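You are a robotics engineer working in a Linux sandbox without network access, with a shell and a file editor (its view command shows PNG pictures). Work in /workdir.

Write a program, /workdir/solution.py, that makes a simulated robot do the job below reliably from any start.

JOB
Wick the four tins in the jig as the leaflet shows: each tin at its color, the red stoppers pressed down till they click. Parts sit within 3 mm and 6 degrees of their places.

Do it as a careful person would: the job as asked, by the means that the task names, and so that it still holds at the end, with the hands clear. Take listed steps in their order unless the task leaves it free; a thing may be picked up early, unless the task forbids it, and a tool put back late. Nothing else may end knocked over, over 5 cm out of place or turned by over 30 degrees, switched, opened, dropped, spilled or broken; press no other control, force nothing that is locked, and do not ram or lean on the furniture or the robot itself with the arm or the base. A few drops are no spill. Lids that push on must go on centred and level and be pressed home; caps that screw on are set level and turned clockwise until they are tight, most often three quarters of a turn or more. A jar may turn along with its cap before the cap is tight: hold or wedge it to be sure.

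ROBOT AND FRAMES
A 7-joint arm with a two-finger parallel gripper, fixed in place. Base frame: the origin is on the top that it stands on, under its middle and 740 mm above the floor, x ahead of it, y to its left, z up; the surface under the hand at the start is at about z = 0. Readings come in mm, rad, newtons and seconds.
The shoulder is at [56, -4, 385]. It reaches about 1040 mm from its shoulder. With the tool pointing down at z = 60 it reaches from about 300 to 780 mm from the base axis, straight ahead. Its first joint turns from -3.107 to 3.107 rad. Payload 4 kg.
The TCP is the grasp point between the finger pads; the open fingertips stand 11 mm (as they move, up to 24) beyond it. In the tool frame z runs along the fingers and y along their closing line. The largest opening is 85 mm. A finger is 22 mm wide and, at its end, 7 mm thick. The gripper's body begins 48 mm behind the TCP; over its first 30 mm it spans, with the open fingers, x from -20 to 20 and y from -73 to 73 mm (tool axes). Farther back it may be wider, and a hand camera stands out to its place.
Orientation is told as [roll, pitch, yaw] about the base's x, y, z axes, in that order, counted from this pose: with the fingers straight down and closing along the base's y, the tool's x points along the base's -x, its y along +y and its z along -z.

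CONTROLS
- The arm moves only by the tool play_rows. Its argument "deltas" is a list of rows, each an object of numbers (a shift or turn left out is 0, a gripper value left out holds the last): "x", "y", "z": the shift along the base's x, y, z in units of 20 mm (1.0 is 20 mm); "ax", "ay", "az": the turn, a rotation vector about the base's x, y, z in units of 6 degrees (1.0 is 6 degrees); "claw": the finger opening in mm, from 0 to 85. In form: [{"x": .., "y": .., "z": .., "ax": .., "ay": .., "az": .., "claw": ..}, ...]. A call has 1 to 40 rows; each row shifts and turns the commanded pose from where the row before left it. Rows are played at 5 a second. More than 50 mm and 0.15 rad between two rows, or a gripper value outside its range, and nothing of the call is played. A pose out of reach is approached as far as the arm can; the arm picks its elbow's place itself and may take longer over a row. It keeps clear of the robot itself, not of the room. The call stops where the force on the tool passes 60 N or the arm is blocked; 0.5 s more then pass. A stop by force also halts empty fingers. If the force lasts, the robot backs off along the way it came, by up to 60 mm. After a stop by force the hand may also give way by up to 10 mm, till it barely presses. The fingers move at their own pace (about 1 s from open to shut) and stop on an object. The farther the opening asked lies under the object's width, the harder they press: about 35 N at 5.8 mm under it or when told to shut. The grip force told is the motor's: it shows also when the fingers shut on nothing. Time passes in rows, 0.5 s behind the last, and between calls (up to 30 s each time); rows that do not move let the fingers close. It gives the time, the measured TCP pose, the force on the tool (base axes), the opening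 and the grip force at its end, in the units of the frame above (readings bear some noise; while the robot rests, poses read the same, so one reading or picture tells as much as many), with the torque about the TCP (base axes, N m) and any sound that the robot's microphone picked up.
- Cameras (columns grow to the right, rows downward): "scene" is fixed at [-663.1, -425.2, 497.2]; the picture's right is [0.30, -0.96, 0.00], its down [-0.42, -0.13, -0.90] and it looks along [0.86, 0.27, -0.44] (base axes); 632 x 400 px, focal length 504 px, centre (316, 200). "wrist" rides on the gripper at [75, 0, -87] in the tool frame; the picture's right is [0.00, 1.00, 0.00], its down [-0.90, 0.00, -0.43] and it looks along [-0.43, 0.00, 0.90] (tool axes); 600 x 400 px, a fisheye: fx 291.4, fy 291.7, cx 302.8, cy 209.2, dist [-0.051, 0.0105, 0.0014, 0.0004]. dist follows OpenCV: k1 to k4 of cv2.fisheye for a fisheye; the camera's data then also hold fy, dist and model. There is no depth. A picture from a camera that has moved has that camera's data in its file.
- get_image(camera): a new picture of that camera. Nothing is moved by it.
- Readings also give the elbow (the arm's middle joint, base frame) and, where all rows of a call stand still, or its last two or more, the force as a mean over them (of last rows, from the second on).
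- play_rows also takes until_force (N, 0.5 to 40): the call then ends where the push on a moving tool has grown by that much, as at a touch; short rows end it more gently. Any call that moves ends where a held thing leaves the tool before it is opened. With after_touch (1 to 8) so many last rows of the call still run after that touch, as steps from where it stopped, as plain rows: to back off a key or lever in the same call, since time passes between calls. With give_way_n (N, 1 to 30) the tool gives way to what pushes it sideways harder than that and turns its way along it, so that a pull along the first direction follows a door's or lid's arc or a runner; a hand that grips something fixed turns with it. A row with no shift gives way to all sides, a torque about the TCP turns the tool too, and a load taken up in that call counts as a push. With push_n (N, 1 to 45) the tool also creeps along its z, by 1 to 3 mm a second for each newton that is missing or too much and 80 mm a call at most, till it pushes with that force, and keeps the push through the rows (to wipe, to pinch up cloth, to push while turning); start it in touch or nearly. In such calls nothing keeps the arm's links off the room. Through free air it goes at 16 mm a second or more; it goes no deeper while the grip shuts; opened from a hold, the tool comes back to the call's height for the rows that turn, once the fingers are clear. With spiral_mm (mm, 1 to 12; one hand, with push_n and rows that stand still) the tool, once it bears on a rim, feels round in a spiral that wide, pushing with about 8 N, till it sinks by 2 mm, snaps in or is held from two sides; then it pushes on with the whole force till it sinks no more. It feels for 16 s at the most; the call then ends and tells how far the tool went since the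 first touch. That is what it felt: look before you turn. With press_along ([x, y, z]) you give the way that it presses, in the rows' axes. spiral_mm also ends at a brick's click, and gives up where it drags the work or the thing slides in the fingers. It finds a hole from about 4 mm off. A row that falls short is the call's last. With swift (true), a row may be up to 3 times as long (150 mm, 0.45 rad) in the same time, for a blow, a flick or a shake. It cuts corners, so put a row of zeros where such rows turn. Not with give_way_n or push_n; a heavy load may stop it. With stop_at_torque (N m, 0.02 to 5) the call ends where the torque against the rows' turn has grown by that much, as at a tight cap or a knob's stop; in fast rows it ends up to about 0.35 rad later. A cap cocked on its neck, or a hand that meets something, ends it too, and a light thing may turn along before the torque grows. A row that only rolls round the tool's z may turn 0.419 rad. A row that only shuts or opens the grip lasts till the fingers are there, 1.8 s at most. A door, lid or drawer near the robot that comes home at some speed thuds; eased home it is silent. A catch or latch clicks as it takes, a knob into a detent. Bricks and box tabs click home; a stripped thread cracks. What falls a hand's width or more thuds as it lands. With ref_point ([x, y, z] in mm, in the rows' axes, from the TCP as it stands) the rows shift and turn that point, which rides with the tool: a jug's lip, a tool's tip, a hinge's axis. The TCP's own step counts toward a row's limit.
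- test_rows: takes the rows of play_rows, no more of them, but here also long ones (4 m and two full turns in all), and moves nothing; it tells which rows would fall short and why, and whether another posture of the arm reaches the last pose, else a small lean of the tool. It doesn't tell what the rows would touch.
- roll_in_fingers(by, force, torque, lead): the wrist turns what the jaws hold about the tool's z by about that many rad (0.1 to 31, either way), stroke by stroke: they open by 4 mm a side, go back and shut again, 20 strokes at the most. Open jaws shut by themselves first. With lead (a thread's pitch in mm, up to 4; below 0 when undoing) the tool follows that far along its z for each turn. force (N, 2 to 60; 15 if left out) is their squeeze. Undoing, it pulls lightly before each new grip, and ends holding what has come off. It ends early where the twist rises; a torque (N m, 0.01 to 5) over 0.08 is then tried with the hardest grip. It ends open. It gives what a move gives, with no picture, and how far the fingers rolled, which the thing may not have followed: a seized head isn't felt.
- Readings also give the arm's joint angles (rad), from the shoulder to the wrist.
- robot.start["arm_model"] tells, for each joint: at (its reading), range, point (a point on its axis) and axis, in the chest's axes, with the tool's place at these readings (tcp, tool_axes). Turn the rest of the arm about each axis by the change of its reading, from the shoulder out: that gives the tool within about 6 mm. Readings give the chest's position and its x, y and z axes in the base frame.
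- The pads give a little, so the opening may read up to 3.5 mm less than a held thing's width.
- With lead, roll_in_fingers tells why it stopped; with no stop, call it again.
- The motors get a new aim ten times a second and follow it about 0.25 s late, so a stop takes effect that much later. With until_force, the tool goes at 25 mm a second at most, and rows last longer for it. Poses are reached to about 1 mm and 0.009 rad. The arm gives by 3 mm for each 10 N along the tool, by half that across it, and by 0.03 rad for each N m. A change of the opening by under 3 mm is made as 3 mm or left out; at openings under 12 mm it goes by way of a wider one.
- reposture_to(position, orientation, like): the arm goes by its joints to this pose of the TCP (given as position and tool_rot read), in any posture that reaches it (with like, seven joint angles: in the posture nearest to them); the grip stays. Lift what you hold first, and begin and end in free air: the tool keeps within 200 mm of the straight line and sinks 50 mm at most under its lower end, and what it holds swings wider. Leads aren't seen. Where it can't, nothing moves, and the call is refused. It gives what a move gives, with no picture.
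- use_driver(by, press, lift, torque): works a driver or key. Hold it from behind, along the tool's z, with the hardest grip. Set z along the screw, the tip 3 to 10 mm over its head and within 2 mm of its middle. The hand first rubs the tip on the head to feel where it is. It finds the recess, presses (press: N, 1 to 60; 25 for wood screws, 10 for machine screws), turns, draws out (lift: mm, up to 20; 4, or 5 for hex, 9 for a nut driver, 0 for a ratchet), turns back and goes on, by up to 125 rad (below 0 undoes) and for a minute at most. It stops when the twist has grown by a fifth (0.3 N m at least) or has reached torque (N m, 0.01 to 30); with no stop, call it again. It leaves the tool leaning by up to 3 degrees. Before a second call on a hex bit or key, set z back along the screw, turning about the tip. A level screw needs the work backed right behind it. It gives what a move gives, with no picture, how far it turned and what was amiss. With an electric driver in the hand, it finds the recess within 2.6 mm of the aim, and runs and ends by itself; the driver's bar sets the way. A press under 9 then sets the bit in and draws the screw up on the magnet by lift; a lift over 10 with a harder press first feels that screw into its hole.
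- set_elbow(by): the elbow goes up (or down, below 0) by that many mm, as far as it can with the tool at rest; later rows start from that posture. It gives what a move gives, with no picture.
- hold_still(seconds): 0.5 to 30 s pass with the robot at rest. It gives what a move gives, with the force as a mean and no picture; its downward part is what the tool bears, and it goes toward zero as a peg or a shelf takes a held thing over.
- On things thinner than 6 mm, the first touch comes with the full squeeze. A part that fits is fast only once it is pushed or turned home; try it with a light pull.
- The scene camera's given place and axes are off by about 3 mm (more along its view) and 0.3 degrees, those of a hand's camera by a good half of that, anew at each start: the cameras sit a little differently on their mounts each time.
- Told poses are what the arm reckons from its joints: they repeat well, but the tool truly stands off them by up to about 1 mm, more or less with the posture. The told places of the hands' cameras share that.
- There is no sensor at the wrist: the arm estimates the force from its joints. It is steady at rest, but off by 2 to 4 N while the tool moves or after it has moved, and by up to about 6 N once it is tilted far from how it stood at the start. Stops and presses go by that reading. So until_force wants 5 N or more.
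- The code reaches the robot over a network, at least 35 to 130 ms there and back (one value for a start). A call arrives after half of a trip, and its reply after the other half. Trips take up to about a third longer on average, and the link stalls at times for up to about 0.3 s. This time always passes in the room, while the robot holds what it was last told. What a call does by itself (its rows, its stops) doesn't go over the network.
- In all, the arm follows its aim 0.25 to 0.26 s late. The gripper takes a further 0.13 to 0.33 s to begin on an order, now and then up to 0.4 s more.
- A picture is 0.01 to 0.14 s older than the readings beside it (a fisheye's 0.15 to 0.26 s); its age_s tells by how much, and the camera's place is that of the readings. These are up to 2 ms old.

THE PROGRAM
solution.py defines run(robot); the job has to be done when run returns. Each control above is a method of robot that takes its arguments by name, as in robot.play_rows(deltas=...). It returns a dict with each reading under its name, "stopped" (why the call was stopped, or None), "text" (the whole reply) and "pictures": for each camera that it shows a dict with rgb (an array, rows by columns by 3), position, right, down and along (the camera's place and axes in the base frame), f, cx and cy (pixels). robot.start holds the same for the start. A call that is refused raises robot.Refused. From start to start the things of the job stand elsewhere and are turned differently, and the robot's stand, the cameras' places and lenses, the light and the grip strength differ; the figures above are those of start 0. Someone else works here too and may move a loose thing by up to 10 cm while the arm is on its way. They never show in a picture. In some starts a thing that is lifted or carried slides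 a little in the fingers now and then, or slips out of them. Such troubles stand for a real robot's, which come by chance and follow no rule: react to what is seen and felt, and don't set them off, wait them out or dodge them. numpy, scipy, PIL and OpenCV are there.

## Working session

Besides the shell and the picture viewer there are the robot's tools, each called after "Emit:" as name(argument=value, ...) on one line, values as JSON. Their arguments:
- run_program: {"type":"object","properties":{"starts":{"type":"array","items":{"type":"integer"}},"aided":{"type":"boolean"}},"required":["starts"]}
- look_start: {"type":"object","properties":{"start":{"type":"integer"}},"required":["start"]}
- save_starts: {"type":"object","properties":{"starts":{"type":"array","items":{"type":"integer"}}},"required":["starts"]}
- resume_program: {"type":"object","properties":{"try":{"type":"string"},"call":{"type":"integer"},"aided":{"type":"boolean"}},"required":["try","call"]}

Start 0 reads:
time_s: 0.0
position: [398.7, -335.2, 253.7]
tool_rot: [0.0, 0.0, 0.0]
contact_force: [0.0, 0.0, 0.0]
moment: [0.0, 0.0, 0.0]
finger_gap: 85.1
grip_force: 0.0
joint angles: [-0.714, 0.546, 0.103, 1.639, -0.065, 0.96, -2.3]
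elbow: [221.9, -148.1, 744.0]
chest position: [-0.1, -0.0, 384.8]
chest axes: [[1.0, -0.0002, 0.0], [0.0002, 1.0, 0.0], [0.0, 0.0, 1.0]]
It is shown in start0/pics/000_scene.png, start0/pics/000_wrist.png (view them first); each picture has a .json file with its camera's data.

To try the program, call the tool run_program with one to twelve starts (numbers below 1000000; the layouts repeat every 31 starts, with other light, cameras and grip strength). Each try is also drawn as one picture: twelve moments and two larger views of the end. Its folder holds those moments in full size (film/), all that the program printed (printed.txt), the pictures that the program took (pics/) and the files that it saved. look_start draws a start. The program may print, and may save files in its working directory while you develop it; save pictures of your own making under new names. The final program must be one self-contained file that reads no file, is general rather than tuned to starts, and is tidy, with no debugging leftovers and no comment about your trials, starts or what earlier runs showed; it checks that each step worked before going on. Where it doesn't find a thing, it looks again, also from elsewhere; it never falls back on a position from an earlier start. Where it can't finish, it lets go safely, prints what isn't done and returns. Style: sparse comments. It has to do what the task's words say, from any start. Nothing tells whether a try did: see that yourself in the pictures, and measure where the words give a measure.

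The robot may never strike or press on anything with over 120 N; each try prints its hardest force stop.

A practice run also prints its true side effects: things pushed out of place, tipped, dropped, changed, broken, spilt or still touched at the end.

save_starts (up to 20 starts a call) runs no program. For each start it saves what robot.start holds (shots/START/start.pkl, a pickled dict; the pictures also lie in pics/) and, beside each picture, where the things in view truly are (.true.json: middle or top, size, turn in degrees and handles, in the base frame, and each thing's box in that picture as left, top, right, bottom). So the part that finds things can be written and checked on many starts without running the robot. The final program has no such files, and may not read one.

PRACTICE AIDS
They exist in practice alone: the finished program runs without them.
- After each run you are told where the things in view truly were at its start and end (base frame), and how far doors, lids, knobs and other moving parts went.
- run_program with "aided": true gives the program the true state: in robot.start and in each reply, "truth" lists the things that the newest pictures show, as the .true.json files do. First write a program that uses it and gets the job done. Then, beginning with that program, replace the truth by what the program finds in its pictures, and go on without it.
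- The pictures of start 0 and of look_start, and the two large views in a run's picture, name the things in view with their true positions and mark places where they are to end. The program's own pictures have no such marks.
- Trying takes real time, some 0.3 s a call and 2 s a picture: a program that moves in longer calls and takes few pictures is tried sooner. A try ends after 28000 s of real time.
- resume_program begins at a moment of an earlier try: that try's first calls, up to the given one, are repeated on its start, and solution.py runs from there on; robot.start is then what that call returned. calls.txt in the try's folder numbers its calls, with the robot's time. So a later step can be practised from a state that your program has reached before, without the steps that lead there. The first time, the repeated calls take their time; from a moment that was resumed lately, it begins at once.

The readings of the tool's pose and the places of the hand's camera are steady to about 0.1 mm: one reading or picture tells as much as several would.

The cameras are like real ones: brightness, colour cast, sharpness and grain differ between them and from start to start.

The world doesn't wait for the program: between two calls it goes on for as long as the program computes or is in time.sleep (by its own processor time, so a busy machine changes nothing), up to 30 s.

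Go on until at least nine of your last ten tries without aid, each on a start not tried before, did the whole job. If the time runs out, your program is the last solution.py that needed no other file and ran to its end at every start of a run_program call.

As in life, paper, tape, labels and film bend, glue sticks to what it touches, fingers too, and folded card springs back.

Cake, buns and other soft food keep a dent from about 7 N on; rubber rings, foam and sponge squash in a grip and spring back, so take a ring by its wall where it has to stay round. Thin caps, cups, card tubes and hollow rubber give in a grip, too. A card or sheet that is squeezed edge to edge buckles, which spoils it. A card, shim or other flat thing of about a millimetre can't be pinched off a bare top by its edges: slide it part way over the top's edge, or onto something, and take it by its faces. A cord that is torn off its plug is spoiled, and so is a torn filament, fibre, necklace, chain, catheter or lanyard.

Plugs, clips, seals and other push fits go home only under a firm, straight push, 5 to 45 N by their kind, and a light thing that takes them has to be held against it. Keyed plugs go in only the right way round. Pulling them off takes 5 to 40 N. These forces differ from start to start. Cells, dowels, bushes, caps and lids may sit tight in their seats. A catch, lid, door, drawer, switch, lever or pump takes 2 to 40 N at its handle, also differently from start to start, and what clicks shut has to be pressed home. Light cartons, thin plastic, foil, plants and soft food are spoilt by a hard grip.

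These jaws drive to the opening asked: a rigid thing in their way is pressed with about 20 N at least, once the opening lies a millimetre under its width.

```bash
cd /workdir; ls -laR . | head -50; cat start0/pics/*.json
```

```text
.:
total 16
drwxr-xr-x  4 agent agent 4096 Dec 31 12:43 .
drwxr-xr-x 22 root  root  4096 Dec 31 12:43 ..
drwxr-xr-x  2 agent agent 4096 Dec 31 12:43 pics
drwxr-xr-x  3 agent agent 4096 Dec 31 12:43 start0

./pics:
total 8
drwxr-xr-x 2 agent agent 4096 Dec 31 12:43 .
drwxr-xr-x 4 agent agent 4096 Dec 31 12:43 ..

./start0:
total 12
drwxr-xr-x 3 agent agent 4096 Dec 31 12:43 .
drwxr-xr-x 4 agent agent 4096 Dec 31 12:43 ..
drwxr-xr-x 2 agent agent 4096 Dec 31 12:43 pics

./start0/pics:
total 696
drwxr-xr-x 2 agent agent   4096 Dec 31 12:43 .
drwxr-xr-x 3 agent agent   4096 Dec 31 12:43 ..
-rw-r--r-- 1 agent agent    196 Jan  1  1970 000_scene.json
-rw-r--r-- 1 agent agent 346740 Jan  1  1970 000_scene.png
-rw-r--r-- 1 agent agent    269 Jan  1  1970 000_wrist.json
-rw-r--r-- 1 agent agent 347642 Jan  1  1970 000_wrist.png
{"position": [-663.1, -425.2, 497.2], "right": [0.2963, -0.9551, 0.0], "down": [-0.4236, -0.1314, -0.8963], "along": [0.856, 0.2656, -0.4435], "f": 503.6, "cx": 316.0, "cy": 200.0, "age_s": 0.048}{"position": [324.0, -335.4, 341.3], "right": [-0.0002, 1.0, -0.0018], "down": [0.9028, 0.001, 0.4301], "along": [0.4301, -0.0016, -0.9028], "f": 291.4, "cx": 302.8, "cy": 209.2, "fy": 291.7, "dist": [-0.051, 0.0105, 0.0014, 0.0004], "model": "fisheye", "age_s": 0.222}
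```

View /workdir/start0/pics/000_scene.png

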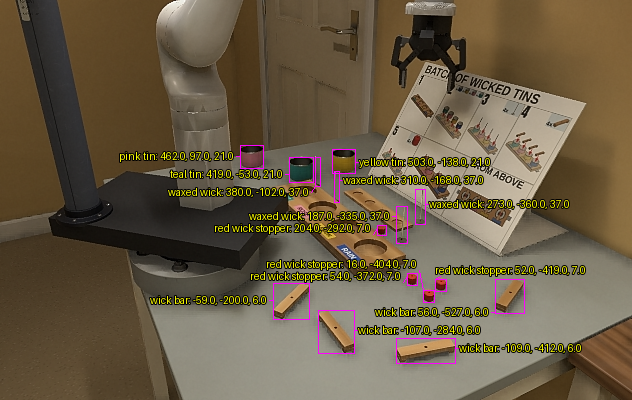

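View /workdir/start0/pics/000_wrist.png

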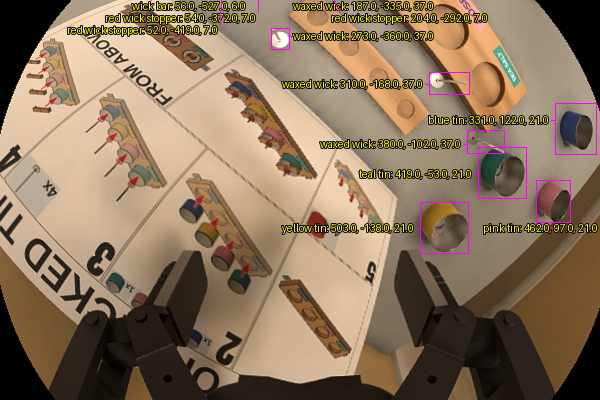

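Emit:
save_starts(starts=[0,1,2,3,4,5,6,7,8,9,10,11,12,13,14,15,16,17,18,19])

```text
shots/0: start.pkl, pics/000_scene.true.json, pics/000_wrist.true.json
shots/1: start.pkl, pics/000_scene.true.json, pics/000_wrist.true.json
shots/2: start.pkl, pics/000_scene.true.json, pics/000_wrist.true.json
shots/3: start.pkl, pics/000_scene.true.json, pics/000_wrist.true.json
shots/4: start.pkl, pics/000_scene.true.json, pics/000_wrist.true.json
shots/5: start.pkl, pics/000_scene.true.json, pics/000_wrist.true.json
shots/6: start.pkl, pics/000_scene.true.json, pics/000_wrist.true.json
shots/7: start.pkl, pics/000_scene.true.json, pics/000_wrist.true.json
shots/8: start.pkl, pics/000_scene.true.json, pics/000_wrist.true.json
shots/9: start.pkl, pics/000_scene.true.json, pics/000_wrist.true.json
shots/10: start.pkl, pics/000_scene.true.json, pics/000_wrist.true.json
shots/11: start.pkl, pics/000_scene.true.json, pics/000_wrist.true.json
shots/12: start.pkl, pics/000_scene.true.json, pics/000_wrist.true.json
shots/13: start.pkl, pics/000_scene.true.json, pics/000_wrist.true.json
shots/14: start.pkl, pics/000_scene.true.json, pics/000_wrist.true.json
shots/15: start.pkl, pics/000_scene.true.json, pics/000_wrist.true.json
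shots/16: start.pkl, pics/000_scene.true.json, pics/000_wrist.true.json
shots/17: start.pkl, pics/000_scene.true.json, pics/000_wrist.true.json
shots/18: start.pkl, pics/000_scene.true.json, pics/000_wrist.true.json
shots/19: start.pkl, pics/000_scene.true.json, pics/000_wrist.true.json
```

Emit:
save_starts(starts=[20,21,22,23,24,25,26,27,28,29,30])

```text
shots/20: start.pkl, pics/000_scene.true.json, pics/000_wrist.true.json
shots/21: start.pkl, pics/000_scene.true.json, pics/000_wrist.true.json
shots/22: start.pkl, pics/000_scene.true.json, pics/000_wrist.true.json
shots/23: start.pkl, pics/000_scene.true.json, pics/000_wrist.true.json
shots/24: start.pkl, pics/000_scene.true.json, pics/000_wrist.true.json
shots/25: start.pkl, pics/000_scene.true.json, pics/000_wrist.true.json
shots/26: start.pkl, pics/000_scene.true.json, pics/000_wrist.true.json
shots/27: start.pkl, pics/000_scene.true.json, pics/000_wrist.true.json
shots/28: start.pkl, pics/000_scene.true.json, pics/000_wrist.true.json
shots/29: start.pkl, pics/000_scene.true.json, pics/000_wrist.true.json
shots/30: start.pkl, pics/000_scene.true.json, pics/000_wrist.true.json
```

```bash
cd /workdir; ls shots shots/0 shots/0/*; cat shots/0/pics/*.true.json; nproc; free -g; python3 -c "import cv2,scipy,numpy,sys;print(cv2.__version__,scipy.__version__,numpy.__version__,sys.version)"; pip list 2>/dev/null
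```

```text
shots/0/start.pkl

shots:
0
1
10
11
12
13
14
15
16
17
18
19
2
20
21
22
23
24
25
26
27
28
29
3
30
4
5
6
7
8
9

shots/0:
pics
start.pkl

shots/0/pics:
000_scene.json
000_scene.png
000_scene.true.json
000_wrist.json
000_wrist.png
000_wrist.true.json
{"time_s": 0.0, "things": [{"name": "teal tin", "centre": [419.0, -53.0, 21.0], "size": [59.0, 59.0, 42.0], "yaw": -142.0, "tilt": 0, "foot_top_z": [0.0, 42.0], "box": [289, 157, 313, 182]}, {"name": "waxed wick", "centre": [380.0, -102.0, 37.0], "size": [20.0, 20.0, 74.0], "yaw": 75.0, "tilt": 0, "foot_top_z": [0.0, 74.0], "box": [315, 157, 320, 186]}, {"name": "wick bar", "centre": [-59.0, -200.0, 6.0], "size": [80.0, 16.0, 12.0], "yaw": 167.0, "tilt": 0, "foot_top_z": [0.0, 12.0], "box": [273, 283, 309, 319]}, {"name": "pink tin", "centre": [462.0, 97.0, 21.0], "size": [59.0, 59.0, 42.0], "yaw": -9.0, "tilt": 0, "foot_top_z": [0.0, 42.0], "box": [240, 145, 263, 168]}, {"name": "waxed wick", "centre": [310.0, -168.0, 37.0], "size": [20.0, 20.0, 74.0], "yaw": 101.0, "tilt": 0, "foot_top_z": [0.0, 74.0], "box": [334, 171, 339, 202]}, {"name": "wick bar", "centre": [-107.0, -284.0, 6.0], "size": [80.0, 16.0, 12.0], "yaw": -136.0, "tilt": 0, "foot_top_z": [0.0, 12.0], "box": [318, 310, 354, 353]}, {"name": "yellow tin", "centre": [503.0, -138.0, 21.0], "size": [59.0, 59.0, 42.0], "yaw": 34.0, "tilt": 0, "foot_top_z": [0.0, 42.0], "box": [332, 149, 355, 173]}, {"name": "waxed wick", "centre": [273.0, -360.0, 37.0], "size": [20.0, 20.0, 74.0], "yaw": 164.0, "tilt": 0, "foot_top_z": [0.0, 74.0], "box": [415, 189, 425, 224]}, {"name": "wick bar", "centre": [56.0, -527.0, 6.0], "size": [80.0, 16.0, 12.0], "yaw": 159.0, "tilt": 0, "foot_top_z": [0.0, 12.0], "box": [495, 279, 524, 313]}, {"name": "blue tin", "centre": [331.0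, 122.0, 21.0], "size": [59.0, 59.0, 42.0], "yaw": -77.0, "tilt": 0, "foot_top_z": [0.0, 42.0]}, {"name": "waxed wick", "centre": [187.0, -335.0, 37.0], "size": [20.0, 20.0, 74.0], "yaw": 69.0, "tilt": 0, "foot_top_z": [0.0, 74.0], "box": [396, 206, 407, 243]}, {"name": "wick bar", "centre": [-109.0, -412.0, 6.0], "size": [80.0, 16.0, 12.0], "yaw": 122.0, "tilt": 0, "foot_top_z": [0.0, 12.0], "box": [396, 338, 455, 363]}, {"name": "red wick stopper", "centre": [204.0, -292.0, 7.0], "size": [16.0, 16.0, 13.0], "yaw": -26.0, "tilt": 0, "foot_top_z": [0.0, 13.0], "box": [377, 225, 386, 235]}, {"name": "red wick stopper", "centre": [54.0, -372.0, 7.0], "size": [16.0, 16.0, 13.0], "yaw": -135.0, "tilt": 0, "foot_top_z": [0.0, 13.0], "box": [407, 273, 417, 285]}, {"name": "red wick stopper", "centre": [52.0, -419.0, 7.0], "size": [16.0, 16.0, 13.0], "yaw": 122.0, "tilt": 0, "foot_top_z": [0.0, 13.0], "box": [435, 279, 446, 291]}, {"name": "red wick stopper", "centre": [16.0, -404.0, 7.0], "size": [16.0, 16.0, 13.0], "yaw": 10.0, "tilt": 0, "foot_top_z": [0.0, 13.0], "box": [423, 290, 434, 302]}]}{"time_s": 0.0, "things": [{"name": "teal tin", "centre": [419.0, -53.0, 21.0], "size": [59.0, 59.0, 42.0], "yaw": -142.0, "tilt": 0, "foot_top_z": [0.0, 42.0], "box": [478, 147, 526, 198]}, {"name": "waxed wick", "centre": [380.0, -102.0, 37.0], "size": [20.0, 20.0, 74.0], "yaw": 75.0, "tilt": 0, "foot_top_z": [0.0, 74.0], "box": [467, 130, 504, 153]}, {"name": "wick bar", "centre": [-59.0, -200.0, 6.0], "size": [80.0, 16.0, 12.0], "yaw": 167.0, "tilt": 0, "foot_top_z": [0.0, 12.0]}, {"name": "pink tin", "centre": [462.0, 97.0, 21.0], "size": [59.0, 59.0, 42.0], "yaw": -9.0, "tilt": 0, "foot_top_z": [0.0, 42.0], "box": [536, 180, 570, 222]}, {"name": "waxed wick", "centre": [310.0, -168.0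, 37.0], "size": [20.0, 20.0, 74.0], "yaw": 101.0, "tilt": 0, "foot_top_z": [0.0, 74.0], "box": [429, 72, 469, 94]}, {"name": "wick bar", "centre": [-107.0, -284.0, 6.0], "size": [80.0, 16.0, 12.0], "yaw": -136.0, "tilt": 0, "foot_top_z": [0.0, 12.0]}, {"name": "yellow tin", "centre": [503.0, -138.0, 21.0], "size": [59.0, 59.0, 42.0], "yaw": 34.0, "tilt": 0, "foot_top_z": [0.0, 42.0], "box": [420, 202, 468, 253]}, {"name": "waxed wick", "centre": [273.0, -360.0, 37.0], "size": [20.0, 20.0, 74.0], "yaw": 164.0, "tilt": 0, "foot_top_z": [0.0, 74.0], "box": [271, 28, 289, 49]}, {"name": "wick bar", "centre": [56.0, -527.0, 6.0], "size": [80.0, 16.0, 12.0], "yaw": 159.0, "tilt": 0, "foot_top_z": [0.0, 12.0], "box": [132, -88, 170, -49]}, {"name": "blue tin", "centre": [331.0, 122.0, 21.0], "size": [59.0, 59.0, 42.0], "yaw": -77.0, "tilt": 0, "foot_top_z": [0.0, 42.0], "box": [555, 103, 596, 154]}, {"name": "waxed wick", "centre": [187.0, -335.0, 37.0], "size": [20.0, 20.0, 74.0], "yaw": 69.0, "tilt": 0, "foot_top_z": [0.0, 74.0], "box": [293, -50, 310, -18]}, {"name": "wick bar", "centre": [-109.0, -412.0, 6.0], "size": [80.0, 16.0, 12.0], "yaw": 122.0, "tilt": 0, "foot_top_z": [0.0, 12.0]}, {"name": "red wick stopper", "centre": [204.0, -292.0, 7.0], "size": [16.0, 16.0, 13.0], "yaw": -26.0, "tilt": 0, "foot_top_z": [0.0, 13.0], "box": [331, -21, 348, -6]}, {"name": "red wick stopper", "centre": [54.0, -372.0, 7.0], "size": [16.0, 16.0, 13.0], "yaw": -135.0, "tilt": 0, "foot_top_z": [0.0, 13.0], "box": [262, -106, 279, -96]}, {"name": "red wick stopper", "centre": [52.0, -419.0, 7.0], "size": [16.0, 16.0, 13.0], "yaw": 122.0, "tilt": 0, "foot_top_z": [0.0, 13.0], "box": [224, -103, 243, -92]}, {"name": "red wick stopper", "centre": [16.0, -404.0, 7.0], "size": [16.0, 16.0,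 13.0], "yaw": 10.0, "tilt": 0, "foot_top_z": [0.0, 13.0]}]}2
               total        used        free      shared  buff/cache   available
Mem:               3           0           3           0           0           3
Swap:              0           0           0
4.12.0 1.16.1 2.3.5 3.13.15 (main, Aug  5 2026, 12:25:43) [GCC 15.3.0]
```

```bash
cd /workdir; mkdir -p v; cat > m.py <<'E'
import pickle,numpy as np,cv2,json
s=pickle.load(open('shots/0/start.pkl','rb'))
for k,v in s.items():
    if k!='pictures': print(k,v)
for k,v in s['pictures'].items():
    print(k,{a:(b if a!='rgb' else b.shape) for a,b in v.items()})
for g in range(4):
    ims=[]
    for i in range(g*9,g*9+9):
        if i>30: ims.append(np.zeros((400,632,3),np.uint8)); continue
        s=pickle.load(open(f'shots/{i}/start.pkl','rb'))
        im=np.ascontiguousarray(s['pictures']['scene']['rgb'][:,:,::-1]); cv2.putText(im,str(i),(5,25),0,1,(0,255,0),2)
        ims.append(im)
        print(i,s['position'],s['tool_rot'],s['pictures']['scene']['position'],s['pictures']['scene']['f'], im.shape)
    cv2.imwrite(f'v/sc{g}.png',np.vstack([np.hstack(ims[j*3:j*3+3]) for j in range(3)]))
s=pickle.load(open('shots/0/start.pkl','rb'))
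cv2.imwrite('v/a.png',cv2.resize(s['pictures']['scene']['rgb'][40:400,220:620,::-1],None,fx=4,fy=4,interpolation=cv2.INTER_CUBIC))
cv2.imwrite('v/b.png',cv2.resize(s['pictures']['wrist']['rgb'][::-1,::-1,::-1],None,fx=3,fy=3,interpolation=cv2.INTER_CUBIC))
E
python3 m.py
```

```text
stopped None
text time_s: 0.0
position: [398.7, -335.2, 253.7]
tool_rot: [0.0, 0.0, 0.0]
contact_force: [0.0, 0.0, 0.0]
moment: [0.0, 0.0, 0.0]
finger_gap: 85.1
grip_force: 0.0
joint angles: [-0.714, 0.546, 0.103, 1.639, -0.065, 0.96, -2.3]
elbow: [221.9, -148.1, 744.0]
chest position: [-0.1, -0.0, 384.8]
chest axes: [[1.0, -0.0002, 0.0], [0.0002, 1.0, 0.0], [0.0, 0.0, 1.0]]
time_s 0.0
position [398.7, -335.2, 253.7]
tool_rot [0.0, 0.0, 0.0]
contact_force [0.0, 0.0, 0.0]
moment [0.0, 0.0, 0.0]
finger_gap 85.1
grip_force 0.0
joint angles [-0.714, 0.546, 0.103, 1.639, -0.065, 0.96, -2.3]
elbow [221.9, -148.1, 744.0]
chest position [-0.1, -0.0, 384.8]
chest axes [[1.0, -0.0002, 0.0], [0.0002, 1.0, 0.0], [0.0, 0.0, 1.0]]
arm_model {'at': [-0.71419, 0.54681, 0.10367, 1.63817, -0.06528, 0.95993, -2.30052], 'range': [[-3.05433, 3.05433], [-2.19911, 2.19911], [-3.05433, 3.05433], [0.03491, 2.53073], [-3.05433, 3.05433], [-2.04204, 2.04204], [-3.05433, 3.05433]], 'point': [[60.0, 0.0, -128.3], [56.5, -4.1, 0.0], [135.0, -80.5, 179.7], [222.2, -147.8, 359.1], [340.7, -270.5, 239.2], [398.7, -335.1, 178.4], [398.8, -335.0, 11.0]], 'axis': [[0.0, 0.0, 1.0], [0.655, 0.7557, 0.0], [-0.3929, 0.3406, -0.8542], [0.7182, 0.6937, -0.0538], [-0.5465, 0.6102, 0.5735], [0.7448, 0.6673, -0.0003], [0.0002, 0.0002, 1.0]], 'slides': [False, False, False, False, False, False, False], 'tcp': [398.8, -335.0, -131.1], 'tool_axes': [[-1.0, -0.0008, 0.0002], [-0.0008, 1.0, -0.0002], [-0.0002, -0.0002, -1.0]]}
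scene {'position': array([-663.1, -425.2,  497.2]), 'right': array([ 0.2963, -0.9551,  0.    ]), 'down': array([-0.4236, -0.1314, -0.8963]), 'along': array([ 0.856 ,  0.2656, -0.4435]), 'f': 503.6, 'cx': 316.0, 'cy': 200.0, 'age_s': 0.048, 'rgb': (400, 632, 3)}
wrist {'position': array([ 324. , -335.4,  341.3]), 'right': array([-2.0e-04,  1.0e+00, -1.8e-03]), 'down': array([0.9028, 0.001 , 0.4301]), 'along': array([ 0.4301, -0.0016, -0.9028]), 'f': 291.4, 'cx': 302.8, 'cy': 209.2, 'fy': 291.7, 'dist': array([-0.051 ,  0.0105,  0.0014,  0.0004]), 'model': 'fisheye', 'age_s': 0.222, 'rgb': (400, 600, 3)}
0 [398.7, -335.2, 253.7] [0.0, 0.0, 0.0] [-663.1 -425.2  497.2] 503.6 (400, 632, 3)
1 [111.9, 432.2, 290.0] [0.001, 0.0, 0.002] [-452.9  844.   546.5] 549.5 (400, 632, 3)
2 [186.7, 482.6, 338.5] [0.002, 0.0, 0.002] [  -6.  1255.6  391.5] 549.5 (400, 632, 3)
3 [484.2, 162.8, 247.2] [0.0, 0.0, 0.0] [ 729.7 1001.3  480.5] 549.5 (400, 632, 3)
4 [156.9, 520.4, 256.4] [0.0, 0.0, 0.0] [-296.6 1061.7  442.1] 549.5 (400, 632, 3)
5 [322.6, 348.1, 320.0] [0.0, 0.0, 0.0] [ -62.3 1081.4  381.5] 527.6 (400, 632, 3)
6 [571.2, 3.9, 315.4] [0.0, 0.0, 0.0] [850.8 913.1 337.5] 549.5 (400, 632, 3)
7 [296.4, 298.7, 265.9] [0.0, 0.0, -0.002] [-226.9 1533.6  498.9] 549.5 (400, 632, 3)
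8 [116.6, 425.1, 265.1] [0.0, 0.0, 0.0] [  56.1 -587.2  400.6] 490.3 (400, 632, 3)
9 [244.6, 485.4, 266.1] [0.0, 0.0, 0.0] [-184.7 1128.9  472.8] 549.5 (400, 632, 3)
10 [498.7, 215.8, 299.2] [-0.002, -0.002, 0.002] [-160.7  996.7  552.1] 506.6 (400, 632, 3)
11 [62.2, 455.4, 339.8] [-0.002, 0.0, -0.002] [ -27.3 1140.8  563.4] 516.8 (400, 632, 3)
12 [437.5, 274.9, 251.0] [-0.002, -0.002, 0.0] [-248.6 1053.4  404.7] 549.5 (400, 632, 3)
13 [560.4, 33.8, 263.8] [0.0, -0.002, 0.0] [ -22.  1119.9  362.3] 503.0 (400, 632, 3)
14 [172.3, 515.2, 278.7] [0.0, 0.0, 0.002] [ -29.3 1292.9  471.2] 549.5 (400, 632, 3)
15 [202.5, 412.2, 348.3] [0.0, 0.002, 0.0] [-191.2 1116.3  467.3] 524.4 (400, 632, 3)
16 [393.3, 375.4, 286.1] [0.002, 0.0, 0.0] [ -66.9 1109.7  436.8] 549.5 (400, 632, 3)
17 [537.3, 80.7, 252.7] [0.0, 0.0, 0.002] [  22.1 -447.9  510. ] 469.3 (400, 632, 3)
18 [461.5, -286.5, 350.3] [0.0, 0.0, 0.0] [ 431.  1041.6  527.5] 549.5 (400, 632, 3)
19 [72.3, 489.4, 299.4] [0.0, 0.0, 0.002] [-281.4 1058.5  463.9] 549.5 (400, 632, 3)
20 [33.3, 458.5, 333.5] [0.0, 0.0, 0.0] [-191.3 1026.5  504.6] 538.7 (400, 632, 3)
21 [449.8, 119.1, 323.5] [0.0, 0.0, 0.0] [  21.2 1319.5  369.2] 549.5 (400, 632, 3)
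22 [188.6, 457.0, 283.5] [0.002, 0.0, 0.0] [ -47.1 -636.1  354.7] 503.3 (400, 632, 3)
23 [378.4, 390.2, 262.3] [0.0, 0.0, 0.0] [ -61.9 1246.9  366.1] 542.8 (400, 632, 3)
24 [338.2, 425.3, 322.2] [0.0, 0.0, 0.0] [-145.1 1192.6  330.6] 549.5 (400, 632, 3)
25 [512.9, 174.4, 264.7] [0.0, -0.002, 0.0] [-121.4 1099.2  372.6] 549.5 (400, 632, 3)
26 [173.9, 515.0, 244.1] [0.0, 0.0, 0.0] [-226.  1086.3  365.7] 549.5 (400, 632, 3)
27 [-48.8, 457.1, 332.1] [0.0, 0.0, 0.0] [-139.9 1159.7  422.2] 549.5 (400, 632, 3)
28 [454.7, -297.6, 345.8] [0.0, 0.0, 0.0] [-604.6 -434.6  349.7] 549.5 (400, 632, 3)
29 [508.5, 305.5, 307.3] [0.0, 0.0, 0.0] [-442.2 1014.4  548.8] 549.5 (400, 632, 3)
30 [187.4, 510.1, 240.6] [0.0, 0.0, -0.002] [-301.4 1181.6  432.6] 549.5 (400, 632, 3)
```

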